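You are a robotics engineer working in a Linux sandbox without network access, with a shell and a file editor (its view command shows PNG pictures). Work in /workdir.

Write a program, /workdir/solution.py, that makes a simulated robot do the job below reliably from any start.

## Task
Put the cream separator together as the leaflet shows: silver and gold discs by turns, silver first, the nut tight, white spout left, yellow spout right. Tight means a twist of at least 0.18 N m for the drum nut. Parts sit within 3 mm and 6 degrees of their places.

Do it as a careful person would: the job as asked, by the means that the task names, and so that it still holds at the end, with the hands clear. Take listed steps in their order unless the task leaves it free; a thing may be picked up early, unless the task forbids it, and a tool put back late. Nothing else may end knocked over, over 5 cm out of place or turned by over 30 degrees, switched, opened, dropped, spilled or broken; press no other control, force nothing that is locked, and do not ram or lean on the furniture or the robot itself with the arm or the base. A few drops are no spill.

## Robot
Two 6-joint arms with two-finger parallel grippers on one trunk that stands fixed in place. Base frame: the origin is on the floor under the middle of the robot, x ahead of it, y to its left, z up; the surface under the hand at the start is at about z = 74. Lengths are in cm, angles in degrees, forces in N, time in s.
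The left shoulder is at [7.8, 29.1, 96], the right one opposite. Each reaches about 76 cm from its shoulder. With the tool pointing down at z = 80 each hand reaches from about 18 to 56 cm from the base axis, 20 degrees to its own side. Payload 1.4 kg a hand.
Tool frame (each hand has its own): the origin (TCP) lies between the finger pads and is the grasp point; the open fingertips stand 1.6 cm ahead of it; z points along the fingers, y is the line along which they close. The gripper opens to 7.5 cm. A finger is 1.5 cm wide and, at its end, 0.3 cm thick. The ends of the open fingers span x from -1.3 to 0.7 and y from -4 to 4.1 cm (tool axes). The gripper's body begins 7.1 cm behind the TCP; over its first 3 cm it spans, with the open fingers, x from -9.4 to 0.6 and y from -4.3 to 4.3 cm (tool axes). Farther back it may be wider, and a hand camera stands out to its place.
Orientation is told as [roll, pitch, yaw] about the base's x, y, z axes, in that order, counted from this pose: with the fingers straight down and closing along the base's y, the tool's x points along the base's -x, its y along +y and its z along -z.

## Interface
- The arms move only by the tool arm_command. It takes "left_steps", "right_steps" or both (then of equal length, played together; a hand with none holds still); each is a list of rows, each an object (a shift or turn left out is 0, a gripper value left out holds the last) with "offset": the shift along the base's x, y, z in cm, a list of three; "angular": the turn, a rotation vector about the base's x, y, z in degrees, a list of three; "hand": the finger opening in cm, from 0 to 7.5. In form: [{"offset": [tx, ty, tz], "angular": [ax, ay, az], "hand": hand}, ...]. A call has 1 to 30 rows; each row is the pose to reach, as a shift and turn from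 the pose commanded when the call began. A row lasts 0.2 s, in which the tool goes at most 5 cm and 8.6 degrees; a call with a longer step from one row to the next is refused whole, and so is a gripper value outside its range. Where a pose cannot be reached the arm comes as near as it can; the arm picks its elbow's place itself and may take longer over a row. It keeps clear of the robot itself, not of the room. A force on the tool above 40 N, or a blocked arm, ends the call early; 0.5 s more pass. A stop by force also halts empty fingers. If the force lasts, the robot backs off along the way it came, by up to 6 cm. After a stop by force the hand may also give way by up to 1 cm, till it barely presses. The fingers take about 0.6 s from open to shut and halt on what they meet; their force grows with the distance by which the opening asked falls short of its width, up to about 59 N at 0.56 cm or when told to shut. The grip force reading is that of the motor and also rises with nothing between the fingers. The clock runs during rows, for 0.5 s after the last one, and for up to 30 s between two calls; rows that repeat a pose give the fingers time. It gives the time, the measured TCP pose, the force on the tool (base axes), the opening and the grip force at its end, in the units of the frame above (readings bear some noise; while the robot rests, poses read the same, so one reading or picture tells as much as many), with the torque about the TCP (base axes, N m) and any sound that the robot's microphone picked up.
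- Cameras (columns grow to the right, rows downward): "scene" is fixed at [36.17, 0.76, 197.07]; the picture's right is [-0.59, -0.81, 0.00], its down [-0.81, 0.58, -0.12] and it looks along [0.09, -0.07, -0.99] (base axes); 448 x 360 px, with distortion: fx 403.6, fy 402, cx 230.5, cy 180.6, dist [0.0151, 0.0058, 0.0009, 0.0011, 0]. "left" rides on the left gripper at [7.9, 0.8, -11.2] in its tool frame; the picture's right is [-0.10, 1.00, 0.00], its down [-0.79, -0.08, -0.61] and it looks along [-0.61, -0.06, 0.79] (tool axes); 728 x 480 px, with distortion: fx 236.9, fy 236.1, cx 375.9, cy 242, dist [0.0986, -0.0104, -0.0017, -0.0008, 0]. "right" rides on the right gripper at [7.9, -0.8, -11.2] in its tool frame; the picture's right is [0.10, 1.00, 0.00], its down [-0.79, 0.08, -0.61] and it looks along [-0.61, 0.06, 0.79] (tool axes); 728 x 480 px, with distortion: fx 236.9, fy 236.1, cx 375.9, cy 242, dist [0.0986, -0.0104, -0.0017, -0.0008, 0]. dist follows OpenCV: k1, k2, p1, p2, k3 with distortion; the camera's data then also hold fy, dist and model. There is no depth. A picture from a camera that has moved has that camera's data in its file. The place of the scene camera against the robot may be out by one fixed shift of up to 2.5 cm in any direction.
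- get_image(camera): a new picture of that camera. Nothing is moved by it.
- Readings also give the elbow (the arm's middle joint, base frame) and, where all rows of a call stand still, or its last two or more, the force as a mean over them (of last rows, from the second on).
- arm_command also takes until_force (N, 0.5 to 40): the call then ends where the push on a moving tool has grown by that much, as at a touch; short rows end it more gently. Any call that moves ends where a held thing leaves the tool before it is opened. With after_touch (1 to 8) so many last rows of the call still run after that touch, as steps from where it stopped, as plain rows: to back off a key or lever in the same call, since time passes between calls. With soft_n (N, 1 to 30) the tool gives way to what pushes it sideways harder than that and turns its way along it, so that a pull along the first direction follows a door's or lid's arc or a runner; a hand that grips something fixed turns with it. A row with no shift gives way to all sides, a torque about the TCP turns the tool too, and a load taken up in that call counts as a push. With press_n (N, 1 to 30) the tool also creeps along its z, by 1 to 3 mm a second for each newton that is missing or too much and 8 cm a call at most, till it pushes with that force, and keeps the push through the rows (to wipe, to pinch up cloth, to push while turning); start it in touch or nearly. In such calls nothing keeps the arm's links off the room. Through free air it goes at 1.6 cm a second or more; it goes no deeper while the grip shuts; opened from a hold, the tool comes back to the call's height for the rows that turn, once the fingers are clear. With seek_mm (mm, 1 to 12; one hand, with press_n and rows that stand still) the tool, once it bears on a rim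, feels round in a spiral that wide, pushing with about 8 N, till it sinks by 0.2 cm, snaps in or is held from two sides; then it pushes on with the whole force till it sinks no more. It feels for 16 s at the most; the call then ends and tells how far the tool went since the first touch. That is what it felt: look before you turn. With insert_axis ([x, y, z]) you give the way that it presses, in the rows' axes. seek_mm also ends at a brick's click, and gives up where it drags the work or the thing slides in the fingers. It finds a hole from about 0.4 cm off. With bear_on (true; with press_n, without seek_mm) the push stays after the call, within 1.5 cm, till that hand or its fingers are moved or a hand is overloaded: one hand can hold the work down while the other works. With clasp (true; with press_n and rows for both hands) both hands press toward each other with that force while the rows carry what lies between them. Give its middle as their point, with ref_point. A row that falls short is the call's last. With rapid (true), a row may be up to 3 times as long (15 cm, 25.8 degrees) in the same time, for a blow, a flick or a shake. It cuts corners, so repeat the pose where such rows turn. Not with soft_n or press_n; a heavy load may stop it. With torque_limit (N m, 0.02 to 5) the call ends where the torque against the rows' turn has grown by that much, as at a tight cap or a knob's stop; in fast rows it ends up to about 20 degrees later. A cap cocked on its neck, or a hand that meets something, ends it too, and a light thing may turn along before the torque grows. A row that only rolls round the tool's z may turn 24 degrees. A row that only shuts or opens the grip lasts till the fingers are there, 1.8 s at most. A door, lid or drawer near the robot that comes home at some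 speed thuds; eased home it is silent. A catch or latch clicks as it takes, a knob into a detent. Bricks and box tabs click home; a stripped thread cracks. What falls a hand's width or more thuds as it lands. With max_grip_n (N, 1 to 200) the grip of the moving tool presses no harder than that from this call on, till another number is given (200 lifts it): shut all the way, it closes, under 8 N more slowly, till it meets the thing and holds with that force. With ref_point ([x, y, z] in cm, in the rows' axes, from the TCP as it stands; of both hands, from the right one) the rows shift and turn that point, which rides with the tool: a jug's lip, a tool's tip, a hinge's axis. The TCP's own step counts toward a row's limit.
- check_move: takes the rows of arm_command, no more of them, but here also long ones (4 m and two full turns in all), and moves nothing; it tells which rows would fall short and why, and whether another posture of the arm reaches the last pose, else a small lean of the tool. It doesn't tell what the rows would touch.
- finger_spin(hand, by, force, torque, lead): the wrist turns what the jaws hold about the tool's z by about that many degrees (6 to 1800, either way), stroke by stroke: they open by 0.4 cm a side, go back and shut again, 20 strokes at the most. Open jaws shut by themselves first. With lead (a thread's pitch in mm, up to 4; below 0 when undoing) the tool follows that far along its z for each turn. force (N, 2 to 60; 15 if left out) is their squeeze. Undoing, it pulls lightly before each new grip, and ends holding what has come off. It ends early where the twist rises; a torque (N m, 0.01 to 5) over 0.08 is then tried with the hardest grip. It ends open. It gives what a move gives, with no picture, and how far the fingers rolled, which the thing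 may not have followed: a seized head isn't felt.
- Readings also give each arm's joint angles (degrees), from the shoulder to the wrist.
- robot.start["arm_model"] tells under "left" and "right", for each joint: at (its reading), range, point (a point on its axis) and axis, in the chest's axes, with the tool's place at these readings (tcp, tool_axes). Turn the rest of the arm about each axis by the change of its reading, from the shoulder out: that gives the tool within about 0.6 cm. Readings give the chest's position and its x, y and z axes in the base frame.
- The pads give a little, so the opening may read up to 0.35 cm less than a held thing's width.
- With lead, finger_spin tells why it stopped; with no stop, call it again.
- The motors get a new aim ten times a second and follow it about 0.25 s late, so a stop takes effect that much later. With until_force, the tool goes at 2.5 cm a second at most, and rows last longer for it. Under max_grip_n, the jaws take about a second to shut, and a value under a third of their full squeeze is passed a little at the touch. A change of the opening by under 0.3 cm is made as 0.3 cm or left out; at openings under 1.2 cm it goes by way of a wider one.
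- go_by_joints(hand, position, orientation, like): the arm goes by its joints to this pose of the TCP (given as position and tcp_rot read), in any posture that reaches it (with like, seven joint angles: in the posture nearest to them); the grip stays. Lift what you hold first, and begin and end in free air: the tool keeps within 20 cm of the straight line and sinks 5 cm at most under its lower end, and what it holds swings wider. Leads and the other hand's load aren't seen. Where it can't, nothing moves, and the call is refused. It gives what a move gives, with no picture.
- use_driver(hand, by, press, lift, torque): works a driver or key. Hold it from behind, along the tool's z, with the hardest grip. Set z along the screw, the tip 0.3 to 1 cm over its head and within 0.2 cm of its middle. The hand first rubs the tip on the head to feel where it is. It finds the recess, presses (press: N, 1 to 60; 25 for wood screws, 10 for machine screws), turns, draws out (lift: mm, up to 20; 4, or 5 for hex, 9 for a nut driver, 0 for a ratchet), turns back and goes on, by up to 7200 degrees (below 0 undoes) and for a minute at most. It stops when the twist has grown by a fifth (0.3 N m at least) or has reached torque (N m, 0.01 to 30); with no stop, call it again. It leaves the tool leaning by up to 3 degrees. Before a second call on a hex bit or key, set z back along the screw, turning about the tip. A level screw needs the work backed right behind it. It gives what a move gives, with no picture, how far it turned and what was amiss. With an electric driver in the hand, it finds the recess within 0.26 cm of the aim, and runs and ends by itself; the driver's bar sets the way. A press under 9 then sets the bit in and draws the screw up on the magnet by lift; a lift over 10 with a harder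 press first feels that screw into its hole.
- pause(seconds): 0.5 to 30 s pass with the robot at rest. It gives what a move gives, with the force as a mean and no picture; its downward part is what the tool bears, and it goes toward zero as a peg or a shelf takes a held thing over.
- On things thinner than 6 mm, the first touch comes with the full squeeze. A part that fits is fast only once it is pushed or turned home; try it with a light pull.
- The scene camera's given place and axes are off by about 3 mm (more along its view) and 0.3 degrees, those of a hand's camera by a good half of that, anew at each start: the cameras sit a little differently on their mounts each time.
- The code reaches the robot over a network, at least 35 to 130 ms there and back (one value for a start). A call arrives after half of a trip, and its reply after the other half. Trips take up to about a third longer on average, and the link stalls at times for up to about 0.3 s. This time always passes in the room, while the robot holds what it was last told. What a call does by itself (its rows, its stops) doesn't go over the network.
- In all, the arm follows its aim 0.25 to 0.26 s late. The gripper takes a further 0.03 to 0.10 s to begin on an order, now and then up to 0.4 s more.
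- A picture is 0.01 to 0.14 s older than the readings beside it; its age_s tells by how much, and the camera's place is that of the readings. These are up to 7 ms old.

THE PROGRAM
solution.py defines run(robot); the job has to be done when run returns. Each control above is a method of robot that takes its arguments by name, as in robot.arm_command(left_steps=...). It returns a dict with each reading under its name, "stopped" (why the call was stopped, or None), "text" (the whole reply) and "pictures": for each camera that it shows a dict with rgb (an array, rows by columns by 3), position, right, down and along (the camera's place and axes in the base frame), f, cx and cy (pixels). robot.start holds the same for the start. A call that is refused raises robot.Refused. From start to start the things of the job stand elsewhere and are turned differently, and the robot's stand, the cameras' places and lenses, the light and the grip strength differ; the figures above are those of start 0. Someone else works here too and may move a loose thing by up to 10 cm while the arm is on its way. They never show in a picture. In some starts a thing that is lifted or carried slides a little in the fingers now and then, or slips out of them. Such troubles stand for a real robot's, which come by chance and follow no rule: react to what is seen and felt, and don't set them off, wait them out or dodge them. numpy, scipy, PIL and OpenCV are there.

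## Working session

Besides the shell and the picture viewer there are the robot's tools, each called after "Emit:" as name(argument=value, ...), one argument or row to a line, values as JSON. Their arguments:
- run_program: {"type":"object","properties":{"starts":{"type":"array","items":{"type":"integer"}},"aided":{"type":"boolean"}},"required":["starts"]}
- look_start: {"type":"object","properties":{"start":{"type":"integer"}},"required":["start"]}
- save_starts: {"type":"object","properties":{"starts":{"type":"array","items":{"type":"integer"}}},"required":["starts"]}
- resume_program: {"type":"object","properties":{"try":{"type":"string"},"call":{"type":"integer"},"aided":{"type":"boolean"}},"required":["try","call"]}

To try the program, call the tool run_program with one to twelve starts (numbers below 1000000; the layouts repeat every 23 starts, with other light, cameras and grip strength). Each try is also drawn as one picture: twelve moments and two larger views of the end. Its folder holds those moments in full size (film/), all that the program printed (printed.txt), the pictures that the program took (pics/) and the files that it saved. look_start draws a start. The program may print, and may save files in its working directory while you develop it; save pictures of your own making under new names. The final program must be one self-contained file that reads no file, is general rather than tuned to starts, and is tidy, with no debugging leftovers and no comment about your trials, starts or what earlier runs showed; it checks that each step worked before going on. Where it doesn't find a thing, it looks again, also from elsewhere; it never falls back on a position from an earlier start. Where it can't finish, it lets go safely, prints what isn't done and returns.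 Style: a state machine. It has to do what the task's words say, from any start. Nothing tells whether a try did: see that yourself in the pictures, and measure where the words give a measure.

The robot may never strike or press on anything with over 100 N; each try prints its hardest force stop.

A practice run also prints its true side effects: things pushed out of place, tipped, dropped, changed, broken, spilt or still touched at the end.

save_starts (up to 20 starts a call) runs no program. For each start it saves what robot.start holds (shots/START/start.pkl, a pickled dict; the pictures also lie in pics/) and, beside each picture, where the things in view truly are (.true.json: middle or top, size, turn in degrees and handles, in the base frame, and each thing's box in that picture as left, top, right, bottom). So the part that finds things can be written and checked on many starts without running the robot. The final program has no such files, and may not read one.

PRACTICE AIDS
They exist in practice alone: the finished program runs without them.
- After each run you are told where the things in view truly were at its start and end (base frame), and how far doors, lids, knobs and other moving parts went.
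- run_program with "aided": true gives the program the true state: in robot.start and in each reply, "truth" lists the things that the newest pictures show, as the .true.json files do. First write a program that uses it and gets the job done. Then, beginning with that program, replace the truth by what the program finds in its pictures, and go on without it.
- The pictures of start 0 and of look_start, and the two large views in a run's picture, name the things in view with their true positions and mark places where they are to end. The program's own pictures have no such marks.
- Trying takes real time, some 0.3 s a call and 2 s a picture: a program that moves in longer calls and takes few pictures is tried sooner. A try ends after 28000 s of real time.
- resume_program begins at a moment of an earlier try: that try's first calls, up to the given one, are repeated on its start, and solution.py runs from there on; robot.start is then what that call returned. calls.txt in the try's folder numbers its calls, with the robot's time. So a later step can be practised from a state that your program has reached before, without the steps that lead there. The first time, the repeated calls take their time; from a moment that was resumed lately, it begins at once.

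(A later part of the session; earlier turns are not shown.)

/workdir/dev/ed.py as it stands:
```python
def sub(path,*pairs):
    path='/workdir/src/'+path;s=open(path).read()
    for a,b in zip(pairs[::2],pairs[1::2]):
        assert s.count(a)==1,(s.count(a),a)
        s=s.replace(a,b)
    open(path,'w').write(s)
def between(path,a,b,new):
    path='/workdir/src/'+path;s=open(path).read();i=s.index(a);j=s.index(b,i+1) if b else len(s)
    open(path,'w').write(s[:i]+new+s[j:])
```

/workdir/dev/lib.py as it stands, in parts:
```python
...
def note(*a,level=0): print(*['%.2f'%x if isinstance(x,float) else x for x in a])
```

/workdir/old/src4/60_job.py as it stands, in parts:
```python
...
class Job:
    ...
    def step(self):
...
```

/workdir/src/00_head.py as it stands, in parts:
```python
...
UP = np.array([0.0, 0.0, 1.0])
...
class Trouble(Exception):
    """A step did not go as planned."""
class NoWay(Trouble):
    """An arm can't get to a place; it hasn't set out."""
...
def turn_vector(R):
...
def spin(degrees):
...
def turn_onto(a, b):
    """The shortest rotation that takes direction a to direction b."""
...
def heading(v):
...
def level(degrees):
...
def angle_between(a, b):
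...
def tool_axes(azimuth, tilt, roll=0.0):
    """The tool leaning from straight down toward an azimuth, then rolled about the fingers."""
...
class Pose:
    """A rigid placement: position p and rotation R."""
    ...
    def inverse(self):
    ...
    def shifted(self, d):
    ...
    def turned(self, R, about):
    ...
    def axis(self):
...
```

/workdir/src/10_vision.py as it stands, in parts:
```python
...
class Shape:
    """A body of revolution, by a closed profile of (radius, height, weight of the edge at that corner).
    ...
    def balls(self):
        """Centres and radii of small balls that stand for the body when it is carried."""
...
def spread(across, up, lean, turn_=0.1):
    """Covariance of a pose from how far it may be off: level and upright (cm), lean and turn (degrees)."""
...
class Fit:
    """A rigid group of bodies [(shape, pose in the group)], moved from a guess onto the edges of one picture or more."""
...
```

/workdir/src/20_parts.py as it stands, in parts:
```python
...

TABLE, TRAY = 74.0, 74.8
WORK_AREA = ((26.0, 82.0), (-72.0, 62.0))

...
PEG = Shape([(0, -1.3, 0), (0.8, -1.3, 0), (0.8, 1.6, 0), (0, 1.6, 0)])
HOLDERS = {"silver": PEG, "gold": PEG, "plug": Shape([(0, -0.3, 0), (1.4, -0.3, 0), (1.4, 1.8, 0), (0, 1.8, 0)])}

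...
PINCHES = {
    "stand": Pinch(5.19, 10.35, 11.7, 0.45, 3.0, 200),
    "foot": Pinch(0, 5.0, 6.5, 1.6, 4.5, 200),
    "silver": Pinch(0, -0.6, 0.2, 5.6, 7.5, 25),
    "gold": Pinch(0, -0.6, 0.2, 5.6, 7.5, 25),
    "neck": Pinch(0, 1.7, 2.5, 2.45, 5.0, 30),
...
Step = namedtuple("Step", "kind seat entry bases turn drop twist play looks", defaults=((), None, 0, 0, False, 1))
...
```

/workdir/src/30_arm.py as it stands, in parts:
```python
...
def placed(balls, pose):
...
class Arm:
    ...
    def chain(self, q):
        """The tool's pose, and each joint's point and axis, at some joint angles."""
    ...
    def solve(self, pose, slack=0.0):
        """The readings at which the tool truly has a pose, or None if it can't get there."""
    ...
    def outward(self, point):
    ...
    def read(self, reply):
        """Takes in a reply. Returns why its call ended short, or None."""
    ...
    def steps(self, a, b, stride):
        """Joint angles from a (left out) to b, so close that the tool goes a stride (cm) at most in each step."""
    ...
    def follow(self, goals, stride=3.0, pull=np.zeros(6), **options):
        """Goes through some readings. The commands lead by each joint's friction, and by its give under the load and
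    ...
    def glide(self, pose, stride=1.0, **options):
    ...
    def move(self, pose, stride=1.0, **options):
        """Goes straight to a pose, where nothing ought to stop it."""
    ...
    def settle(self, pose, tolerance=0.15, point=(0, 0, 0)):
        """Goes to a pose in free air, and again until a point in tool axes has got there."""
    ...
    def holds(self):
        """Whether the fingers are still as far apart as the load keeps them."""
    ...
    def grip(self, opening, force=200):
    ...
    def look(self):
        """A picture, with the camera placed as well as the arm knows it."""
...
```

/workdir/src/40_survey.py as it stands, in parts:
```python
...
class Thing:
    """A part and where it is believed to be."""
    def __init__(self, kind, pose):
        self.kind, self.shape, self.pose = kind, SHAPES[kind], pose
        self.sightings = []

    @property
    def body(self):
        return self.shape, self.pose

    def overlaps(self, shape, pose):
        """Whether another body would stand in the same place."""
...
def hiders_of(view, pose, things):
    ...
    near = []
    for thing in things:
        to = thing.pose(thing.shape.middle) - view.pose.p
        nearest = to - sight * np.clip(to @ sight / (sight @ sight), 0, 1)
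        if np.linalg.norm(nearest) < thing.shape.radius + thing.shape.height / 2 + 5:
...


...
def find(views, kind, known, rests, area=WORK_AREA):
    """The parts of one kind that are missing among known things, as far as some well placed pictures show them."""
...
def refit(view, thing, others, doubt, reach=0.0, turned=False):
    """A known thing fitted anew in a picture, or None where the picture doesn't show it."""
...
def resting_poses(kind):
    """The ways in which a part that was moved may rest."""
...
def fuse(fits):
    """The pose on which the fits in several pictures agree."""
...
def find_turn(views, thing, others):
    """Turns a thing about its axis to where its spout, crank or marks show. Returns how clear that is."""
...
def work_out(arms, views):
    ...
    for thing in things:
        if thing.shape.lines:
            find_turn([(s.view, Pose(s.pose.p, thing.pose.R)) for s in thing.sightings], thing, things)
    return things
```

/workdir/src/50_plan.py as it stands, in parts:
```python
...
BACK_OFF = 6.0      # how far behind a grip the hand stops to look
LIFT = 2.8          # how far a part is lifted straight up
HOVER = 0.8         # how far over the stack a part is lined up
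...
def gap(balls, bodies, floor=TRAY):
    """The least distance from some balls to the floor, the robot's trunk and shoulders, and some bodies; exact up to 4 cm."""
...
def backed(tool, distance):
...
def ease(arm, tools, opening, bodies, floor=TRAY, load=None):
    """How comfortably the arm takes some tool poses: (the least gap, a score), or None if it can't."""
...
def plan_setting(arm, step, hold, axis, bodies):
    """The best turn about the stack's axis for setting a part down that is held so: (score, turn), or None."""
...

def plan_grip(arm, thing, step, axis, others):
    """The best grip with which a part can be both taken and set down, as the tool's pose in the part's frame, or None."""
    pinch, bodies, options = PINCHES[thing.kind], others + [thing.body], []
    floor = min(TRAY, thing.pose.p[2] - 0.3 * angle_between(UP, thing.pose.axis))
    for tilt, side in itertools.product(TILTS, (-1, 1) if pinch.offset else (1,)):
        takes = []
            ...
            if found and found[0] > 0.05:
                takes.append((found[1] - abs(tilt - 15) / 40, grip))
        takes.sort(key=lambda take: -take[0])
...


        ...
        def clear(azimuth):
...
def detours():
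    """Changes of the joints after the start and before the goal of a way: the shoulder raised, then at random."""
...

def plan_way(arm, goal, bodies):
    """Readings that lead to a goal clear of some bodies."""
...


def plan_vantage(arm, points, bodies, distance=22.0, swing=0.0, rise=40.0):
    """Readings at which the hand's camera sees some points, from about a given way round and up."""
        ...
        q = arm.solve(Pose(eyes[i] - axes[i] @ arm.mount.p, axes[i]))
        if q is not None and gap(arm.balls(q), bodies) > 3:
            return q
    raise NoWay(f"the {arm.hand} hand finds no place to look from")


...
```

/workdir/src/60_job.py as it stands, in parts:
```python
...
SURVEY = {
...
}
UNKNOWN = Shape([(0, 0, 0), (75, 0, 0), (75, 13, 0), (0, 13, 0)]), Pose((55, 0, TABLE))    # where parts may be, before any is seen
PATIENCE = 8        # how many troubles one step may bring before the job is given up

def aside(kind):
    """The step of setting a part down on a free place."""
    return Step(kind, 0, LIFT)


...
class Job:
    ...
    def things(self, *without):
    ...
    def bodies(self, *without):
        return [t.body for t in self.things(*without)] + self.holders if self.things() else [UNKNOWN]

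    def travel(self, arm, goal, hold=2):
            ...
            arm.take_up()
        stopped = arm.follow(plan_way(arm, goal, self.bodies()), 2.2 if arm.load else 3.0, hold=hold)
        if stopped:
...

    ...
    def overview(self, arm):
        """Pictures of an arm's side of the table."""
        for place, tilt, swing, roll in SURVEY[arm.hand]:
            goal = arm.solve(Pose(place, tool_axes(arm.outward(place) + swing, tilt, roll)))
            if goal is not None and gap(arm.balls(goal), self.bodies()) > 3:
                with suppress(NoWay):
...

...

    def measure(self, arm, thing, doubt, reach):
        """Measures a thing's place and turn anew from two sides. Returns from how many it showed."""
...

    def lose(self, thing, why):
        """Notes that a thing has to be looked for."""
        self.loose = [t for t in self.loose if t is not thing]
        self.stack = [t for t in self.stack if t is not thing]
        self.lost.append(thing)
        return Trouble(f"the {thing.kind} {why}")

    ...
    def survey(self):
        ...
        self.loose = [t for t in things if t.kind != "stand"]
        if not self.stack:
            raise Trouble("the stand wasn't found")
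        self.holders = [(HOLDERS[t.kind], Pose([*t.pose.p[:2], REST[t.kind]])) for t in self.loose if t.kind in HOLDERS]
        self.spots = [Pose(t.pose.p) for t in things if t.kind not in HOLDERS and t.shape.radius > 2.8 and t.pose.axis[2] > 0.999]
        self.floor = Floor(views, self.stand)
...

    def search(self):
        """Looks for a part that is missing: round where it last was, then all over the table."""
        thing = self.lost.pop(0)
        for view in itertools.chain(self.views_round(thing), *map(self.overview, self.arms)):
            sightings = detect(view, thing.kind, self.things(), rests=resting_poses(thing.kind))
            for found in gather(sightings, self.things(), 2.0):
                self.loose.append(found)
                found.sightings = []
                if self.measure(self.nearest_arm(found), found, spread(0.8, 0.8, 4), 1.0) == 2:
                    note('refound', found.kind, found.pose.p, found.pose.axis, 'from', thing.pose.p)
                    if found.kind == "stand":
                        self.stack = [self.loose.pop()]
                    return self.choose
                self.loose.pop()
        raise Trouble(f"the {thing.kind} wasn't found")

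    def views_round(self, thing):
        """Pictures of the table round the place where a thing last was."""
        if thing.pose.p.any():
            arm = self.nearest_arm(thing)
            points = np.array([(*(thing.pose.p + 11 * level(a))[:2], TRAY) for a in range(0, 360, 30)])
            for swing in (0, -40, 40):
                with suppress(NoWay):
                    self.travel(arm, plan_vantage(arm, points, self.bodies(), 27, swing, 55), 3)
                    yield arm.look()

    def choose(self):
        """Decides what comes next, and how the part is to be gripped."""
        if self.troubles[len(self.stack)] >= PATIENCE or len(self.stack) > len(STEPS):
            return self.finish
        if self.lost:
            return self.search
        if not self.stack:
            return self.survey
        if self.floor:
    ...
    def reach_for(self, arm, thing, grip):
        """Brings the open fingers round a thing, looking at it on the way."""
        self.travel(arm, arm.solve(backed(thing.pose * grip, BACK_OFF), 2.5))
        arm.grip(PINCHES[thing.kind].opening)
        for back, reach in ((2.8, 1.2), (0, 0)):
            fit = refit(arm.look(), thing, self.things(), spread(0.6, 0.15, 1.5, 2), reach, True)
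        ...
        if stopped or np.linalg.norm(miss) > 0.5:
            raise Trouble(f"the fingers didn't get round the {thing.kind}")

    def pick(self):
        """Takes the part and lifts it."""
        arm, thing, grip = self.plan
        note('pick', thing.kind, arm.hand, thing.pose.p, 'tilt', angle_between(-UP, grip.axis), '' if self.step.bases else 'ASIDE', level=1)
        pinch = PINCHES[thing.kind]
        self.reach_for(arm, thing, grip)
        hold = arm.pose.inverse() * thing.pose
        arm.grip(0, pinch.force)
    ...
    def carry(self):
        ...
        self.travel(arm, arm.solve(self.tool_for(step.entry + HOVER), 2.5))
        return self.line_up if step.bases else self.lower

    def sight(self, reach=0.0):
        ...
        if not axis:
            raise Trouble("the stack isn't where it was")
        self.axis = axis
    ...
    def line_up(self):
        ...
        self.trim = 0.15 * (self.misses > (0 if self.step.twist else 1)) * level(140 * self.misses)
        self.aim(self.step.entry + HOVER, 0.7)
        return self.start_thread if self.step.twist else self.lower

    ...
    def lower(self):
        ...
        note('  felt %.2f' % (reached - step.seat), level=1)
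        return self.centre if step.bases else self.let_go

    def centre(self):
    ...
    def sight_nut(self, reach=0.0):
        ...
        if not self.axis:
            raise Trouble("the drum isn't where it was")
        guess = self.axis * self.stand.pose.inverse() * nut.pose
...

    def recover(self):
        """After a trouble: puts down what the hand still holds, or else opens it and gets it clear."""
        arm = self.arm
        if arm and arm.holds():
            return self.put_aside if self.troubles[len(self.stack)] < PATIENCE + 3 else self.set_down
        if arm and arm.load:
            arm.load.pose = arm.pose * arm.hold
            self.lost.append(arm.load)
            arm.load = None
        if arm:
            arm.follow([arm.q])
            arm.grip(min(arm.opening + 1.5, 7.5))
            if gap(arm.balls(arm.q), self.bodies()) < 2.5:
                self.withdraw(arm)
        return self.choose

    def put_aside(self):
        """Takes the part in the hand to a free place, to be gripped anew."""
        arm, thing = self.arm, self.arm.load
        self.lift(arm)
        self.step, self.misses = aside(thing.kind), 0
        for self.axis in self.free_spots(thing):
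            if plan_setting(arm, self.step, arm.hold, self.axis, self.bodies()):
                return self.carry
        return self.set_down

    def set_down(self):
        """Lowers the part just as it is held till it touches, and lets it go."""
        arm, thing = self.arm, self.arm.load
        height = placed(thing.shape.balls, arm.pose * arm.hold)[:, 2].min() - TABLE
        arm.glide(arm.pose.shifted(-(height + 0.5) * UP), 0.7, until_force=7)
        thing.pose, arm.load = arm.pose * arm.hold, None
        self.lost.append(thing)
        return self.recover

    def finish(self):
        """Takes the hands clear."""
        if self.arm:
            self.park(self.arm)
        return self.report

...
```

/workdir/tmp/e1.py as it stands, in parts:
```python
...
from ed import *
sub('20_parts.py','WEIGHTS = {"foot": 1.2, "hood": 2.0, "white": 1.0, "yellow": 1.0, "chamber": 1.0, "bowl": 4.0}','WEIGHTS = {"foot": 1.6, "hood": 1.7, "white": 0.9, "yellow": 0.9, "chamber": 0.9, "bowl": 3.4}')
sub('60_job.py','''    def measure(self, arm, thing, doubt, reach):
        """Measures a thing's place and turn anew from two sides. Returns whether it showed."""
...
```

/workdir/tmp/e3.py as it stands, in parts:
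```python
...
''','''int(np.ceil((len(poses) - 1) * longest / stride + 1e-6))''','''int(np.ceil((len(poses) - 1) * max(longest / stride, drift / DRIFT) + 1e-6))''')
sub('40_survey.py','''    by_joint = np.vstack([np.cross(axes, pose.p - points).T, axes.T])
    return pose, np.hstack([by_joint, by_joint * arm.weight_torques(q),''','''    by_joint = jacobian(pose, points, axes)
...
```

```bash
cd /workdir && export OMP_NUM_THREADS=1 OPENBLAS_NUM_THREADS=1 && python3 - <<'E'
exec(open('dev/ed.py').read())
sub('40_survey.py','''        self.sightings = []

    @property
    def body(self):
        return self.shape, self.pose
''','''        self.home = Pose(pose.p)    # where it was found
        self.sightings = []
        self.failures = []          # the tool's axes in the grips that came to nothing

    @property
    def body(self):
        return self.shape, self.pose

    @property
    def lies_flat(self):
        """Whether it is a disc that is off its peg, so that the fingertips can't get under its rim."""
        return PINCHES[self.kind].tip < 0 and self.pose.p[2] < TRAY + 0.6

    @property
    def pinch(self):
        return PINCHES[self.kind]._replace(tip=0.25, level=0.35) if self.lies_flat else PINCHES[self.kind]
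''','''        if thing.shape.lines:
            find_turn([(s.view, Pose(s.pose.p, thing.pose.R)) for s in thing.sightings], thing, things)
    return things
''','''        if thing.shape.lines:
            find_turn([(s.view, Pose(s.pose.p, thing.pose.R)) for s in thing.sightings], thing, things)
    return [Thing(thing.kind, thing.pose) for thing in things]
''')
sub('20_parts.py','''HOLDERS = {''','''BOARD = Shape([(0, 0, 0), (15, 0, 0), (15, TRAY - TABLE, 0), (0, TRAY - TABLE, 0)])
HOLDERS = {''')
sub('50_plan.py','''def plan_grip(arm, thing, step, axis, others):''','''def ground(thing):
    """The height of the floor at a thing, and the edge of the board on which it leans, if it does."""
    pose, slope = thing.pose, np.hypot(*thing.pose.axis[:2])
    if slope < 0.07 or pose.p[2] > TRAY + 0.6:
        return (TABLE if pose.p[2] < TABLE + 0.4 else TRAY), []
    uphill = (TRAY - pose.p[2]) * pose.axis[2] / slope - 0.4 + BOARD.radius
    return TABLE, [(BOARD, Pose([*(pose.p - uphill * level(heading(pose.axis)))[:2], TABLE]))]


def plan_grip(arm, thing, step, axis, others):''','''    pinch, bodies, options = PINCHES[thing.kind], others + [thing.body], []
    floor = min(TRAY, thing.pose.p[2] - 0.3 * angle_between(UP, thing.pose.axis))
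''','''    floor, board = ground(thing)
    pinch, bodies, options = thing.pinch, others + board + [thing.body], []
''','''                takes.append((found[1] - abs(tilt - 15) / 40, grip))''','''                tried = sum(np.exp(-(np.linalg.norm(turn_vector(tool.R @ R.T)) / 0.4) ** 2) for R in thing.failures)
                takes.append((found[1] - abs(tilt - 15) / 40 - 3 * tried, grip))''')
sub('60_job.py','''    """The step of setting a part down on a free place."""
    return Step(kind, 0, LIFT)
''','''    """The step of setting a part down on a free place. A disc is let go before the fingertips under it touch."""
    return Step(kind, 0, LIFT, drop=0.9 * (PINCHES[kind].tip < 0))
''','''        """Pictures of an arm's side of the table."""
        for place, tilt, swing, roll in SURVEY[arm.hand]:
            goal = arm.solve(Pose(place, tool_axes(arm.outward(place) + swing, tilt, roll)))
''','''        """Pictures of an arm's side of the table, from other places after each trouble."""
        count = sum(self.troubles.values())
        for place, tilt, swing, roll in SURVEY[arm.hand]:
            place = place + min(count, 1) * (3 * level(140 * count) + UP)
            goal = arm.solve(Pose(place, tool_axes(arm.outward(place) + swing, tilt + 5 * (count % 3), roll)))
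''','''        """Notes that a thing has to be looked for."""
        self.loose = [t for t in self.loose if t is not thing]
        self.stack = [t for t in self.stack if t is not thing]
''','''        """Notes that a thing has to be looked for."""
        self.loose = [t for t in self.loose if t is not thing]
        self.stack = [t for t in self.stack if t is not thing or t.kind == "stand"]
''','''        for thing in things:
            thing.sightings = []
''','','''        if not self.stack:
            raise Trouble("the stand wasn't found")
''','''        if not self.stack:
            self.loose = []
            raise Trouble("the stand wasn't found")
''','''            raise Trouble("the stack isn't where it was")''','''            raise self.lose(self.stand, "isn't where it was")''','''            raise Trouble("the drum isn't where it was")''','''            raise self.lose(self.stand, "isn't where it was")''',
'''        self.travel(arm, arm.solve(backed(thing.pose * grip, BACK_OFF), 2.5))
        arm.grip(PINCHES[thing.kind].opening)
''','''        self.travel(arm, arm.solve(backed(thing.pose * grip, BACK_OFF), 2.5))
        arm.grip(thing.pinch.opening)
''','''            raise Trouble(f"the fingers didn't get round the {thing.kind}")
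''','''            raise Trouble(f"the fingers didn't get round the {thing.kind}")
        if thing.lies_flat:
            arm.glide(arm.pose.shifted(-1.2 * UP), 0.2, until_force=5)
''','''        pinch = PINCHES[thing.kind]
        self.reach_for(arm, thing, grip)
''','''        pinch = thing.pinch
        thing.failures.append((thing.pose * grip).R)
        self.reach_for(arm, thing, grip)
''','''        return self.line_up if step.bases else self.lower
''','''        return self.line_up
''','''        self.aim(self.step.entry + HOVER, 0.7)
''','''        if self.step.bases:
            self.aim(self.step.entry + HOVER, 0.7)
        else:
            self.arm.settle(self.tool_for(self.step.entry + HOVER), point=self.arm.hold.p)
''','''        return self.centre if step.bases else self.let_go
''','''        return self.centre if step.bases else self.let_go if reached < 0.9 else self.missed
''')
between('60_job.py','    def search(self):','    def choose(self):','''    def search(self):
        """Looks for a part that is missing: round where it last was, then all over the table."""
        thing, views = self.lost[0], []
        known = self.loose if thing is self.stand else self.things()
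        nearby = [(middle - 16, middle + 16) for middle in thing.pose.p[:2]]
        for pictures, area in ((self.views_round(thing), nearby), (itertools.chain(*map(self.overview, self.arms)), WORK_AREA)):
            views += pictures
            for found in find(views, thing.kind, known, resting_poses(thing.kind), area)[:1]:
                note('refound', found.kind, found.pose.p, found.pose.axis, 'from', thing.pose.p)
                last, thing.pose = thing.pose, found.pose
                if self.measure(self.nearest_arm(thing), thing, spread(0.5, 0.5, 2), 0.8):
                    if thing is self.stand:
                        for part in self.stack[1:]:
                            part.pose = thing.pose * last.inverse() * part.pose
                    else:
                        self.loose.append(thing)
                    self.lost.pop(0)
                    return self.choose
                thing.pose = last
        self.lost.append(self.lost.pop(0))
        raise Trouble(f"the {thing.kind} wasn't found")

    def views_round(self, thing):
        """Pictures of the table round the place where a thing last was."""
        if thing.pose.p.any():
            arm = self.nearest_arm(thing)
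            for way in range(0, 360, 90):
                middle = thing.pose.p + 6 * level(way + 30 * sum(self.troubles.values()))
                points = np.array([(*(middle + 8 * level(a))[:2], TRAY) for a in range(0, 360, 30)])
                with suppress(NoWay):
                    self.travel(arm, plan_vantage(arm, points, self.bodies() + [UNKNOWN], 25, (-40, 40)[way // 180], 60), 3)
                    yield arm.look()

''')
between('60_job.py','    def recover(self):','    def finish(self):','''    def recover(self):
        """After a trouble: sees to what the hand still holds, or else opens it and gets it clear."""
        arm, count = self.arm, self.troubles[len(self.stack)]
        if arm and arm.holds():
            if count < 3 and self.step.bases and self.misses < 5 and not self.lost:
                return self.try_again
            return self.put_aside if count < PATIENCE + 2 else self.set_down
        if arm and arm.load:
            arm.load.pose = arm.pose * arm.hold
            self.lost.append(arm.load)
            arm.load = None
        if arm:
            arm.follow([arm.q])
            arm.grip(min(arm.opening + 1.5, 7.5))
            if gap(arm.balls(arm.q), self.bodies()) < 2.5:
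                self.withdraw(arm)
        return self.choose

    def try_again(self):
        """Raises the part in the hand well clear, and looks how it is held before it is brought anew."""
        arm = self.arm
        self.lift(arm)
        with suppress(NoWay):
            arm.move(arm.pose.shifted(3 * UP), hold=2)
        self.sight_load(arm.look())
        return self.carry

    def put_aside(self):
        """Takes the part in the hand back to where it was found, or to a free place, to be gripped anew."""
        arm, thing = self.arm, self.arm.load
        self.lift(arm)
        self.step = aside(thing.kind)
        for self.axis in self.places_for(thing):
            if plan_setting(arm, self.step, arm.hold, self.axis, self.bodies()):
                self.misses = 0
                return self.carry
        return self.set_down

    def places_for(self, thing):
        """Where the part in the hand may be put down, the best first."""
        free = thing.home.p.any() and not any(t.overlaps(thing.shape, thing.home) for t in self.things())
        return [thing.home] * bool(free) + self.free_spots(thing)

    def set_down(self):
        """Takes the part over a free place at the lean at which it is held, lowers it till it touches, and lets it go."""
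        arm, thing = self.arm, self.arm.load
        for spot, swing in itertools.product(self.places_for(thing), (0, -30, 30, -60, 60)):
            tool = arm.pose.turned(spin(arm.outward(spot.p) - arm.outward(arm.pose.p) + swing), arm.pose.p)
            skin = placed(thing.shape.balls, tool * arm.hold)
            tool = tool.shifted(spot.p - [*skin[:, :2].mean(0), skin[:, 2].min()])
            if ease(arm, [tool, tool.shifted((LIFT + 1) * UP)], arm.opening, []):
                with suppress(NoWay):
                    self.travel(arm, arm.solve(tool.shifted((LIFT + 1) * UP)))
                    break
        height = placed(thing.shape.balls, arm.pose * arm.hold)[:, 2].min() - TABLE
        arm.glide(arm.pose.shifted(-(height + 0.5) * UP), 0.5, until_force=7)
        thing.pose, arm.load = arm.pose * arm.hold, None
        self.lost.append(thing)
        return self.recover

''')
E
grep -n "lost" src/60_job.py
```

```text
39:        self.lost = []              # parts that are no longer where they were
145:        self.lost.append(thing)
214:        thing, views = self.lost[0], []
228:                    self.lost.pop(0)
231:        self.lost.append(self.lost.pop(0))
249:        if self.lost:
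260:            self.lost.append(Thing(step.kind, Pose()))
646:            if count < 3 and self.step.bases and self.misses < 5 and not self.lost:
651:            self.lost.append(arm.load)
699:        self.lost.append(thing)
```

```bash
cd /workdir && export OMP_NUM_THREADS=1 OPENBLAS_NUM_THREADS=1 && python3 - <<'E'
exec(open('dev/ed.py').read())
sub('40_survey.py','''        self.home = Pose(pose.p)    # where it was found
''','''        self.home = Pose(pose.p) if pose.p.any() and pose.axis[2] > 0.998 else None     # where it stood upright at first
''')
between('50_plan.py','def plan_way(','def plan_vantage(','''def plan_way(arm, goal, bodies, height):
    """Readings that lead to a goal clear of some bodies, and over some height as far as may be."""
    def gaps_at(q):
        balls = arm.balls(q)
        return np.array([gap(balls, bodies), 2.5 + 0.3 * ((balls[:, 2] - balls[:, 3]).min() - height)])

    ends = np.array([arm.q, goal])
    first, last = gaps_at(arm.q), gaps_at(goal)
    low, high = np.minimum(arm.limits[:, 0], ends), np.maximum(arm.limits[:, 1], ends)
    best = (-np.inf, None)
    for detour in detours():
        corners = [arm.q, *np.clip(ends + detour, low, high), goal]
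        path = [q for a, b in zip(corners, corners[1:]) for q in arm.steps(a, b, 2.0)]
        spare = np.inf
        for i, q in enumerate(path):
            wanted = np.minimum(2.5, np.minimum(first + 0.35 * i, last + 0.35 * (len(path) - 1 - i)) - 0.3)
            spare = min(spare, *(gaps_at(q) - wanted))
            if spare < min(best[0], 0):
                break
        if spare > best[0]:
            best = spare, [b for a, b in zip(corners, corners[1:]) if abs(b - a).max() > 0] or [goal]
        if spare >= 0:
            break
    if best[0] < -1.2:
        raise NoWay(f"no clear way for the {arm.hand} arm")
    return best[1]


''')
sub('50_plan.py','swing=0.0, rise=40.0):','swing=0.0, rise=40.0, floor=TRAY):','gap(arm.balls(q), bodies) > 3:\n            return q','gap(arm.balls(q), bodies, floor) > 3:\n            return q')
sub('20_parts.py','TABLE, TRAY = 74.0, 74.8\n','TABLE, TRAY, TALLEST = 74.0, 74.8, 86.0     # heights of the table, of the boards on it, and of the tallest loose part\n')
between('60_job.py','UNKNOWN = ','PATIENCE = ','')
sub('60_job.py',' + self.holders if self.things() else [UNKNOWN]',' + self.holders',
'''        stopped = arm.follow(plan_way(arm, goal, self.bodies()), 2.2''','''        height = TALLEST + 3 if self.lost or not self.stack else 0
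        stopped = arm.follow(plan_way(arm, goal, self.bodies(), height), 2.2''',
'''self.bodies() + [UNKNOWN], 25, (-40, 40)[way // 180], 60), 3)''','''self.bodies(), 25, (-40, 40)[way // 180], 60, TALLEST), 3)''',
'''        self.spots = [Pose(t.pose.p) for t in things if t.kind not in HOLDERS and t.shape.radius > 2.8 and t.pose.axis[2] > 0.999]''',
'''        self.spots = [t.home for t in things if t.home and t.shape.radius > 2.8]''',
'''        free = thing.home.p.any() and not''','''        free = thing.home and not''')
between('60_job.py','    def search(self):','    def views_round(self','''    def search(self):
        """Looks for a part that is missing: round where it last was, then all over the table."""
        thing, views = self.lost[0], []
        known = self.loose if thing is self.stand else self.things()
        nearby = [(middle - 16, middle + 16) for middle in thing.pose.p[:2]]
        for pictures, area in ((self.views_round(thing), nearby), (itertools.chain(*map(self.overview, self.arms)), WORK_AREA)):
            views += pictures
            for found in find(views, thing.kind, known, resting_poses(thing.kind), area):
                note('refound', found.kind, found.pose.p, found.pose.axis, 'from', thing.pose.p)
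                self.lost.remove(thing)
                if thing is not self.stand:
                    self.loose.append(thing)
                self.relocate(thing, Pose(found.pose.p, turn_onto(thing.pose.axis, found.pose.axis) @ thing.pose.R))
                if not self.measure(self.nearest_arm(thing), thing, spread(0.5, 0.5, 2), 0.8):
                    raise self.lose(thing, "doesn't show from nearby")
                return self.choose
        self.lost.append(self.lost.pop(0))
        raise Trouble(f"the {thing.kind} wasn't found")

''')
between('60_job.py','    def measure(self','    def lose(self','''    def relocate(self, thing, pose):
        """Notes a thing's new pose; the stand takes along what is on it."""
        change = pose * thing.pose.inverse()
        for part in self.stack if thing is self.stand else [thing]:
            part.pose = change * part.pose

    def measure(self, arm, thing, doubt, reach):
        """Measures a thing's place and turn anew from two sides. Returns whether it showed."""
        fits = []
        for swing in (-35, 35):
            with suppress(NoWay):
                fit = refit(self.view_of(arm, thing, swing=swing, rise=35), thing, self.things(), doubt, reach)
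                fits += [fit] if fit else []
        if fits:
            seen = Thing(thing.kind, fuse(fits))
            if thing.shape.lines:
                find_turn([(fit.view, Pose(fit.pose.p, seen.pose.R)) for fit in fits], seen, self.things(thing))
                seen.pose = fuse([Fit(fit.view, [(thing.shape, Pose())], Pose(fit.pose.p, seen.pose.R), spread(0.3, 0.2, 0.3, 3),
                                      fit.hiders, True) for fit in fits])
            self.relocate(thing, seen.pose)
        return bool(fits)

''')
sub('60_job.py','''        self.lost.append(thing)
        return Trouble(''','''        self.lost += [thing] * (thing not in self.lost)
        return Trouble(''')
E
cat tmp/c8.py | head -30; dev/mk.sh ''
```

```text
exec(open('/workdir/dev/lib.py').read())
run=sys.argv[1]
j=load_ck(sys.argv[2],38);a=getattr(j,sys.argv[3])
d=pickle.load(open(glob.glob('runs/%s*/data.pkl'%run)[0],'rb'))
for i,p in enumerate(d['pics']):
  v=View(p['pic'],a.hand,p['opening']);q=a.joints(a.read_pose(p['read']))
  T=[Thing(k,Pose(x,R)) for k,x,R in p['things']];v.pose=a.pose_at(q)*a.mount
  T=[t for t in T if np.linalg.norm(t.pose.p-v.pose.p)<48]
  def fit(dq,bl):
    v.pose=a.pose_at(q+np.radians(dq))*a.mount;O=Pose(v.pose.p);f=Fit(v,[(t.shape,O.inverse()*t.pose) for t in T],O,spread(2,2,3,3),[],False,bl)
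    return f.match,O*f.pose.inverse()*v.pose*a.mount.inverse()
  m,tool=fit(np.zeros(6),WIDE_BLURS)
  if m<0.55:
    res=[];P=[(t.shape.colour,t.pose(t.shape.skin(12))) for t in T if t.kind in('gold','neck','stand','yellow','chamber','float')]
    for d2,d3,d4 in itertools.product(range(-8,9,2),range(-20,27,2),range(-8,9,4)):
      v.pose=a.pose_at(q+np.radians([0,d2,d3,d4,0,0]))*a.mount
      res.append((sum(np.prod(v.share(c,x)) for c,x in P),[0,d2,d3,d4,0,0]))
    res.sort(reverse=True)
    m,tool=max([(m,tool)]+[fit(r[1],WIDE_BLURS) for r in res[:8]],key=lambda f:f[0])
  tq=a.joints(tool)
  print(i,p['tag'],'t %.1f m %.2f'%(p['read']['time'],m),'err',tool.p-a.pose_at(q).p,'true-read',np.degrees(tq-q)[1:4],'model',np.degrees(a.joints(a.pose_at(q))-q)[1:4],'q3 %.1f'%np.degrees(q[2]),flush=True)
```

Emit:
run_program(
  starts=[26,27,29,30,36,38],
  aided=true,
)

```text
start 26: the program ran to its end; ended at 1115 s after 646 calls; force stops 5, the hardest at 68 N; side effects: none; picture: runs/042_start26/film.png
truly, at the start (base frame, cm): cream separator stand middle [56.7, -6.2, 79.9], turned 159.0 degrees; drum foot middle [39.9, 16.0, 79.6], turned 163.0 degrees; silver cone disc middle [47.5, 33.1, 76.9], turned -91.0 degrees; gold cone disc middle [39.0, 42.0, 76.9], turned -91.0 degrees; silver cone disc middle [63.9, 13.5, 76.9], turned -91.0 degrees; gold cone disc middle [56.2, 32.9, 76.9], turned -91.0 degrees; silver cone disc middle [56.4, 41.6, 76.9], turned -91.0 degrees; gold cone disc middle [47.3, 24.4, 76.9], turned -91.0 degrees; silver cone disc middle [64.1, 22.5, 76.9], turned -91.0 degrees; gold cone disc middle [47.7, 41.8, 76.9], turned -91.0 degrees; silver cone disc middle [56.0, 24.2, 76.9], turned -91.0 degrees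; blue neck disc middle [38.6, 24.6, 76.2], turned -91.0 degrees; drum hood middle [52.5, 12.7, 78.4], turned 179.0 degrees; white milk spout middle [38.5, -49.2, 77.6], turned -90.0 degrees; yellow cream spout middle [50.5, -32.4, 77.1], turned -90.0 degrees; float chamber middle [73.6, -33.4, 76.6], turned -9.0 degrees
truly, at the end (base frame, cm): cream separator stand middle [39.3, -9.7, 79.9], turned -91.0 degrees; drum foot middle [36.2, -9.7, 88.8], turned 179.0 degrees; drum hood middle [36.3, -9.7, 88.6], turned -133.0 degrees; white milk spout middle [38.5, -49.2, 77.6], turned -90.0 degrees; yellow cream spout middle [50.5, -32.4, 77.1], turned -90.0 degrees; float chamber middle [73.6, -33.4, 76.6], turned -9.0 degrees; red float middle [37.5, -27.0, 76.1], turned -90.0 degrees; milk tank middle [55.4, -51.6, 79.0], turned 93.0 degrees; milk stopper middle [39.0, -35.0, 80.2], turned -90.0 degrees; drum nut middle [33.8, 35.4, 75.3], turned 124.0 degrees; spout drying board middle [52.0, -41.0, 75.6], turned -90.0 degrees; disc drying board middle [51.2, 27.2, 76.1], turned -91.0 degrees
stand at [36.16 -9.83 74.19] -2.46 goal [37. -9.] strokes 4
carry: the left arm was stopped on its way: stopped in row 4 (left hand): the held thing left the tool; the commanded pose is now the measured one
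refound foot [39.95 15.8  74.77] [0. 0. 1.] from [41.61 13.94 83.53]
carry: the left arm was stopped on its way: stopped in row 7 (left hand): the held thing left the tool; the commanded pose is now the measured one
try_again: the hood doesn't show in the hand
refound hood [50.64  2.18 73.93] [0. 0. 1.] from [49.53  2.63 89.51]
choose: the nut can't be gripped where it was seen
refound nut [33.85 35.4  74.84] [-0.44  0.02  0.9 ] from [33.91 35.33 74.73]
pick: the fingers didn't get round the nut
pick: the fingers didn't get round the nut
pick: the fingers didn't get round the nut
pick: the fingers didn't get round the nut
pick: the fingers didn't get round the nut
pick: the fingers didn't get round the nut
pick: the fingers didn't get round the nut
Not done: nut, white, yellow, chamber, float, bowl, plug, tightening the nut
calls 646 pics 153 cpu 147

start 27: the program ran to its end; ended at 1495 s after 836 calls; force stops 0; side effects: none; picture: runs/042_start27/film.png
truly, at the start (base frame, cm): cream separator stand middle [55.0, -13.4, 79.9], turned -91.0 degrees; drum foot middle [37.2, 10.3, 79.6], turned -84.0 degrees; silver cone disc middle [41.0, 27.8, 76.9], turned -81.0 degrees; gold cone disc middle [31.0, 34.9, 76.9], turned -81.0 degrees; silver cone disc middle [60.8, 11.5, 76.9], turned -81.0 degrees; gold cone disc middle [49.6, 29.2, 76.9], turned -81.0 degrees; silver cone disc middle [48.2, 37.8, 76.9], turned -81.0 degrees; gold cone disc middle [42.5, 19.2, 76.9], turned -81.0 degrees; silver cone disc middle [59.3, 20.4, 76.9], turned -81.0 degrees; gold cone disc middle [39.6, 36.4, 76.9], turned -81.0 degrees; silver cone disc middle [51.0, 20.7, 76.9], turned -81.0 degrees; blue neck disc middle [30.8, 17.9, 76.2],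 turned -61.0 degrees; drum hood middle [53.5, 5.3, 78.4], turned 83.0 degrees; white milk spout middle [34.8, -60.7, 77.6], turned 100.0 degrees; yellow cream spout middle [46.7, -37.3, 77.1], turned -88.0 degrees; float chamber middle [66.1, -35.2, 76.8], turned -158.0 degrees
truly, at the end (base frame, cm): cream separator stand middle [37.3, -10.5, 79.9], turned -90.0 degrees; drum foot middle [34.3, -10.5, 88.8], turned -95.0 degrees; drum hood middle [34.3, -10.6, 88.6], turned 46.0 degrees; white milk spout middle [34.4, -6.7, 87.8], turned -92.0 degrees; yellow cream spout middle [34.2, -14.4, 92.2], turned -91.0 degrees; float chamber middle [34.3, -10.5, 95.8], turned -118.0 degrees; red float middle [34.3, -10.4, 96.1], turned 37.0 degrees; milk tank middle [34.2, -10.5, 101.3], turned 160.0 degrees; milk stopper middle [34.2, -10.5, 103.5], turned -32.0 degrees; drum nut middle [34.3, -10.5, 92.9], turned -25.0 degrees; spout drying board middle [48.5, -45.9, 75.6], turned -88.0 degrees; disc drying board middle [45.7, 22.7, 76.1], turned -81.0 degrees
stand at [ 34.17 -10.58  74.33] -1.73 goal [34.  -9.5] strokes 5
tight 18 strokes, free 0.04, twist 0.40, h 18.20
The cream separator is put together.
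calls 836 pics 181 cpu 150

start 29: the program ran to its end; ended at 2226 s after 1442 calls; force stops 1, the hardest at 40 N; side effects: none; picture: runs/042_start29/film.png
truly, at the start (base frame, cm): cream separator stand middle [53.3, -6.6, 79.9], turned -19.0 degrees; drum foot middle [36.5, 11.4, 79.6], turned -117.0 degrees; silver cone disc middle [40.1, 33.4, 76.9], turned -88.0 degrees; gold cone disc middle [31.1, 41.8, 76.9], turned -88.0 degrees; silver cone disc middle [57.6, 14.8, 76.9], turned -88.0 degrees; gold cone disc middle [48.8, 33.8, 76.9], turned -88.0 degrees; silver cone disc middle [48.5, 42.5, 76.9], turned -88.0 degrees; gold cone disc middle [40.4, 24.7, 76.9], turned -88.0 degrees; silver cone disc middle [57.3, 23.8, 76.9], turned -88.0 degrees; gold cone disc middle [39.8, 42.1, 76.9], turned -88.0 degrees; silver cone disc middle [49.1, 25.1, 76.9], turned -88.0 degrees; blue neck disc middle [26.0, 20.7, 76.0], turned 32.0 degrees; drum hood middle [46.4, 13.3, 78.4], turned -102.0 degrees; white milk spout middle [34.6, -49.1, 77.6], turned -89.0 degrees; yellow cream spout middle [46.3, -32.0, 77.1], turned -89.0 degrees; float chamber middle [67.0, -29.5, 76.8], turned 163.0 degrees
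truly, at the end (base frame, cm): cream separator stand middle [38.9, -7.7, 79.9], turned -88.0 degrees; drum foot middle [35.9, -7.8, 88.8], turned 177.0 degrees; drum hood middle [35.9, -7.8, 88.6], turned -138.0 degrees; white milk spout middle [36.0, -4.0, 87.8], turned -90.0 degrees; yellow cream spout middle [36.2, -11.7, 92.2], turned -89.0 degrees; float chamber middle [36.2, -7.9, 95.8], turned -158.0 degrees; red float middle [36.1, -7.9, 96.1], turned -169.0 degrees; milk tank middle [36.2, -7.8, 101.3], turned -9.0 degrees; milk stopper middle [34.8, -34.9, 80.2], turned -89.0 degrees; drum nut middle [35.9, -7.8, 92.9], turned 177.0 degrees; spout drying board middle [48.0, -40.7, 75.6], turned -89.0 degrees; disc drying board middle [44.2, 27.8, 76.1], turned -88.0 degrees
stand at [35.7  -7.8  74.03] -0.34 goal [34.  -7.5] strokes 4
pick: the neck doesn't show in the hand
try_again: the neck doesn't show in the hand
try_again: the neck doesn't show in the hand
pick: the neck isn't where it was
refound neck [26.05 20.42 74.78] [-0.18 -0.02  0.98] from [36.42 11.24 74.82]
tight 17 strokes, free 0.03, twist 0.39, h 18.20
MISSED plug 0
MISSED plug 1
MISSED plug 2
MISSED plug 3
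MISSED plug 4
line_up: the plug doesn't go onto its seat
MISSED plug 0
MISSED plug 1
MISSED plug 2
MISSED plug 3
MISSED plug 4
line_up: the plug doesn't go onto its seat
MISSED plug 0
MISSED plug 1
MISSED plug 2
MISSED plug 3
MISSED plug 4
line_up: the plug doesn't go onto its seat
MISSED plug 0
MISSED plug 1
MISSED plug 2
MISSED plug 3
MISSED plug 4
line_up: the plug doesn't go onto its seat
MISSED plug 0
MISSED plug 1
MISSED plug 2
MISSED plug 3
MISSED plug 4
line_up: the plug doesn't go onto its seat
MISSED plug 0
MISSED plug 1
MISSED plug 2
MISSED plug 3
MISSED plug 4
line_up: the plug doesn't go onto its seat
MISSED plug 0
MISSED plug 1
MISSED plug 2
MISSED plug 3
MISSED plug 4
line_up: the plug doesn't go onto its seat
MISSED plug 0
MISSED plug 1
MISSED plug 2
MISSED plug 3
MISSED plug 4
line_up: the plug doesn't go onto its seat
Not done: plug
calls 1442 pics 248 cpu 183

start 30: the program did not end by itself; ended at 85 s after 51 calls; force stops 0; side effects: none; picture: runs/042_start30/film.png
truly, at the start (base frame, cm): cream separator stand middle [53.7, -2.1, 79.9], turned -12.0 degrees; drum foot middle [31.0, 15.8, 79.4], turned -24.0 degrees; silver cone disc middle [46.0, 37.9, 76.9], turned -91.0 degrees; gold cone disc middle [37.4, 46.8, 76.9], turned -91.0 degrees; silver cone disc middle [62.6, 18.4, 76.9], turned -91.0 degrees; gold cone disc middle [54.7, 37.8, 76.9], turned -91.0 degrees; silver cone disc middle [54.8, 46.5, 76.9], turned -91.0 degrees; gold cone disc middle [45.9, 29.2, 76.9], turned -91.0 degrees; silver cone disc middle [62.7, 27.4, 76.9], turned -91.0 degrees; gold cone disc middle [46.1, 46.6, 76.9], turned -91.0 degrees; silver cone disc middle [54.6, 29.1, 76.9], turned -91.0 degrees; blue neck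 disc middle [37.2, 29.4, 76.2], turned -91.0 degrees; drum hood middle [51.6, 18.6, 78.4], turned -91.0 degrees; white milk spout middle [38.3, -45.6, 77.6], turned -2.0 degrees; yellow cream spout middle [49.1, -27.8, 77.1], turned -91.0 degrees; float chamber middle [69.1, -25.9, 76.8], turned -75.0 degrees
truly, at the end (base frame, cm): cream separator stand middle [53.7, -2.1, 79.9], turned -12.0 degrees; drum foot middle [31.0, 15.8, 79.4], turned -24.0 degrees; silver cone disc middle [46.0, 37.9, 76.9], turned -91.0 degrees; gold cone disc middle [37.4, 46.8, 76.9], turned -91.0 degrees; silver cone disc middle [62.6, 18.4, 76.9], turned -91.0 degrees; gold cone disc middle [54.7, 37.8, 76.9], turned -91.0 degrees; silver cone disc middle [54.8, 46.5, 76.9], turned -91.0 degrees; gold cone disc middle [45.9, 29.2, 76.9], turned -91.0 degrees; silver cone disc middle [62.7, 27.4, 76.9], turned -91.0 degrees; gold cone disc middle [46.1, 46.6, 76.9], turned -91.0 degrees; silver cone disc middle [54.6, 29.1, 76.9], turned -91.0 degrees; blue neck disc middle [37.2, 29.4, 76.2], turned -91.0 degrees; drum hood middle [51.6, 18.6, 78.4], turned -91.0 degrees; white milk spout middle [38.3, -45.6, 77.6], turned -2.0 degrees; yellow cream spout middle [49.1, -27.8, 77.1], turned -91.0 degrees; float chamber middle [69.1, -25.9, 76.8], turned -75.0 degrees

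start 36: the program ran to its end; ended at 1752 s after 983 calls; force stops 0; side effects: none; picture: runs/042_start36/film.png
truly, at the start (base frame, cm): cream separator stand middle [52.0, -7.2, 79.9], turned -179.0 degrees; drum foot middle [41.6, 14.4, 79.6], turned 82.0 degrees; silver cone disc middle [45.7, 33.8, 76.9], turned -90.0 degrees; gold cone disc middle [37.0, 42.5, 76.9], turned -90.0 degrees; silver cone disc middle [62.5, 14.5, 76.9], turned -90.0 degrees; gold cone disc middle [54.4, 33.8, 76.9], turned -90.0 degrees; silver cone disc middle [54.4, 42.5, 76.9], turned -90.0 degrees; gold cone disc middle [45.7, 25.1, 76.9], turned -90.0 degrees; silver cone disc middle [62.5, 23.5, 76.9], turned -90.0 degrees; gold cone disc middle [45.7, 42.5, 76.9], turned -90.0 degrees; silver cone disc middle [54.4, 25.1, 76.9], turned -90.0 degrees; blue neck disc middle [31.1, 24.1, 76.0], turned 89.0 degrees; drum hood middle [52.9, 10.9, 78.4], turned -103.0 degrees; white milk spout middle [39.5, -54.7, 77.6], turned 83.0 degrees; yellow cream spout middle [49.5, -33.2, 77.1], turned -91.0 degrees; float chamber middle [71.7, -38.5, 76.7], turned -98.0 degrees
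truly, at the end (base frame, cm): cream separator stand middle [41.1, -9.4, 79.9], turned -91.0 degrees; drum foot middle [38.1, -9.4, 88.8], turned 84.0 degrees; drum hood middle [38.1, -9.3, 88.6], turned -137.0 degrees; white milk spout middle [38.0, -5.5, 87.8], turned -88.0 degrees; yellow cream spout middle [38.4, -13.0, 92.2], turned -88.0 degrees; float chamber middle [38.3, -9.1, 95.8], turned -52.0 degrees; red float middle [38.4, -9.1, 96.1], turned -149.0 degrees; milk tank middle [72.6, -52.9, 78.9], turned 68.0 degrees; milk stopper middle [37.9, -35.7, 80.2], turned -91.0 degrees; drum nut middle [38.1, -9.4, 92.9], turned -140.0 degrees; spout drying board middle [50.9, -41.9, 75.6], turned -91.0 degrees; disc drying board middle [49.5, 28.0, 76.1], turned -90.0 degrees
stand at [38.34 -8.97 73.96] -1.97 goal [37.5 -9. ] strokes 6
tight 17 strokes, free 0.03, twist 0.41, h 18.20
line_up: the bowl doesn't show in the hand
line_up: the bowl doesn't show in the hand
try_again: the bowl doesn't show in the hand
carry: the right arm was stopped on its way: stopped in row 6 (right hand): the held thing left the tool; the commanded pose is now the measured one
refound bowl [ 71.96 -52.93  74.45] [ 0.12 -0.01  0.99] from [ 67.69 -48.1   84.2 ]
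choose: the bowl can't be gripped where it was seen
refound bowl [ 71.68 -53.    74.67] [0.13 0.01 0.99] from [ 71.89 -52.87  74.55]
choose: the bowl can't be gripped where it was seen
refound bowl [ 71.77 -53.13  74.63] [0.13 0.01 0.99] from [ 71.89 -52.92  74.54]
choose: the bowl can't be gripped where it was seen
refound bowl [ 71.83 -52.9   74.62] [0.13 0.01 0.99] from [ 71.89 -52.97  74.57]
choose: the bowl can't be gripped where it was seen
Not done: bowl, plug
calls 983 pics 212 cpu 223

start 38: the program ran to its end; ended at 1972 s after 1114 calls; force stops 0; side effects: none; picture: runs/042_start38/film.png
truly, at the start (base frame, cm): cream separator stand middle [56.2, -8.7, 79.9], turned 97.0 degrees; drum foot middle [35.0, 10.4, 79.6], turned -7.0 degrees; silver cone disc middle [45.0, 34.0, 76.9], turned -85.0 degrees; gold cone disc middle [35.6, 42.0, 76.9], turned -85.0 degrees; silver cone disc middle [63.2, 16.1, 76.9], turned -85.0 degrees; gold cone disc middle [53.6, 34.7, 76.9], turned -85.0 degrees; silver cone disc middle [52.9, 43.4, 76.9], turned -85.0 degrees; gold cone disc middle [45.6, 25.3, 76.9], turned -85.0 degrees; silver cone disc middle [62.5, 25.1, 76.9], turned -85.0 degrees; gold cone disc middle [44.3, 42.7, 76.9], turned -85.0 degrees; silver cone disc middle [54.3, 26.0, 76.9], turned -85.0 degrees; blue neck disc middle [31.0, 25.0, 76.0], turned -19.0 degrees; drum hood middle [47.0, 12.4, 78.4], turned -133.0 degrees; white milk spout middle [38.5, -49.2, 77.6], turned -90.0 degrees; yellow cream spout middle [53.7, -25.8, 77.1], turned 1.0 degrees; float chamber middle [73.4, -29.7, 76.6], turned 155.0 degrees
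truly, at the end (base frame, cm): cream separator stand middle [40.4, -9.5, 79.9], turned -92.0 degrees; white milk spout middle [37.5, -5.5, 87.8], turned -91.0 degrees; yellow cream spout middle [37.3, -13.1, 92.2], turned -90.0 degrees; float chamber middle [37.2, -9.3, 95.8], turned -163.0 degrees; red float middle [37.3, -9.4, 96.1], turned -65.0 degrees; milk tank middle [37.1, -9.4, 101.3], turned -36.0 degrees; milk stopper middle [37.0, -9.3, 103.5], turned -43.0 degrees; spout drying board middle [52.0, -41.0, 75.6], turned -90.0 degrees; disc drying board middle [49.2, 28.6, 76.1], turned -85.0 degrees
stand at [36.91 -9.65 74.04] -1.32 goal [37. -9.] strokes 4
tight 18 strokes, free 0.05, twist 0.38, h 18.20
centre: the float doesn't show in the hand
centre: the float doesn't show in the hand
centre: the float doesn't show in the hand
centre: the float doesn't show in the hand
centre: the float doesn't show in the hand
centre: the float doesn't show in the hand
centre: the float doesn't show in the hand
The cream separator is put together.
calls 1114 pics 231 cpu 288
```

```bash
cd /workdir; ls runs/042_start30 | head; cat runs/042_start30/printed.txt | tail -20; tail -3 runs/042_start30/calls.txt | cut -c1-300; tail -3 runs/042_start30/log.txt; grep -n -A70 "refound nut" runs/042_start26/log.txt | cut -c1-220 | head -40
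```

```text
calls.txt
film
film.png
log.txt
pics
printed.txt
solution.py
49 82.0 s get_image
50 85.0 s arm_command
51 85.4 s get_image
466:562 refound nut [33.85 35.4  74.84] [-0.44  0.02  0.9 ] from [33.91 35.33 74.73]
467-566 STATE choose 13 pic 139
468-566 STATE pick 13 pic 139
469-566 pick nut left [33.81 35.41 75.02] tilt 25.00 
470-569   seen nut [-0.07  0.16 -0.02] m 0.82 lean 27.3
471-572   seen nut [ 0.11 -0.07  0.05] m 0.85 lean 27.3
472-573   at grip [-0.73 -0.26  0.24] stopped in row 4 (left hand): the force on the tool passed its limit at 58 N (the readings are from after the stop); the commanded pose is now the measured one
473-573 STATE recover 13 pic 141
474-576 STATE choose 13 pic 141
475-576 STATE pick 13 pic 141
476-576 pick nut left [33.86 35.5  75.05] tilt 30.00 
477-581   seen nut [ 0.12 -0.03  0.05] m 0.72 lean 27.4
478-584   seen nut [0.03 0.   0.06] m 0.74 lean 27.6
479-585   at grip [-0.7  -0.02  0.08] stopped in row 4 (left hand): the force on the tool changed by as much as was asked; the commanded pose now lies on the row's line, as far along as the tool got
480-585 STATE recover 13 pic 143
481-588 STATE choose 13 pic 143
482-588 STATE pick 13 pic 143
483-588 pick nut left [34.01 35.47 75.17] tilt 35.00 
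484-593   seen nut [-0.14 -0.05 -0.18] m 0.86 lean 27.6
485-596   seen nut [0.01 0.11 0.1 ] m 0.86 lean 27.6
486-597   at grip [-0.49 -0.3   0.29] stopped in row 4 (left hand): the force on the tool passed its limit at 40 N (the readings are from after the stop); the commanded pose is now the measured one
487-597 STATE recover 13 pic 145
488-600 STATE choose 13 pic 145
489-600 STATE pick 13 pic 145
490-600 pick nut left [33.87 35.52 75.08] tilt 30.00 
491-605   seen nut [ 0.13 -0.11  0.02] m 0.74 lean 27.7
492-608   seen nut [-0.05  0.09  0.07] m 0.73 lean 27.7
493-609   at grip [-0.78 -0.12  0.09] stopped in row 4 (left hand): the force on the tool changed by as much as was asked; the commanded pose now lies on the row's line, as far along as the tool got
494-609 STATE recover 13 pic 147
495-612 STATE choose 13 pic 147
496-612 STATE pick 13 pic 147
497-612 pick nut left [33.94 35.51 75.17] tilt 25.00 
498-617   seen nut [-0.13  0.01 -0.18] m 0.83 lean 27.8
499-620   seen nut [0.09 0.   0.11] m 0.84 lean 27.9
500-621   at grip [-0.63 -0.27  0.23] stopped in row 4 (left hand): the force on the tool passed its limit at 68 N (the readings are from after the stop); the commanded pose is now the measured one
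501-621 STATE recover 13 pic 149
502-624 STATE choose 13 pic 149
503-624 STATE pick 13 pic 149
504-624 pick nut left [33.9  35.52 75.1 ] tilt 45.00 
505-628   seen nut [ 0.13  0.08 -0.1 ] m 0.72 lean 27.9
```

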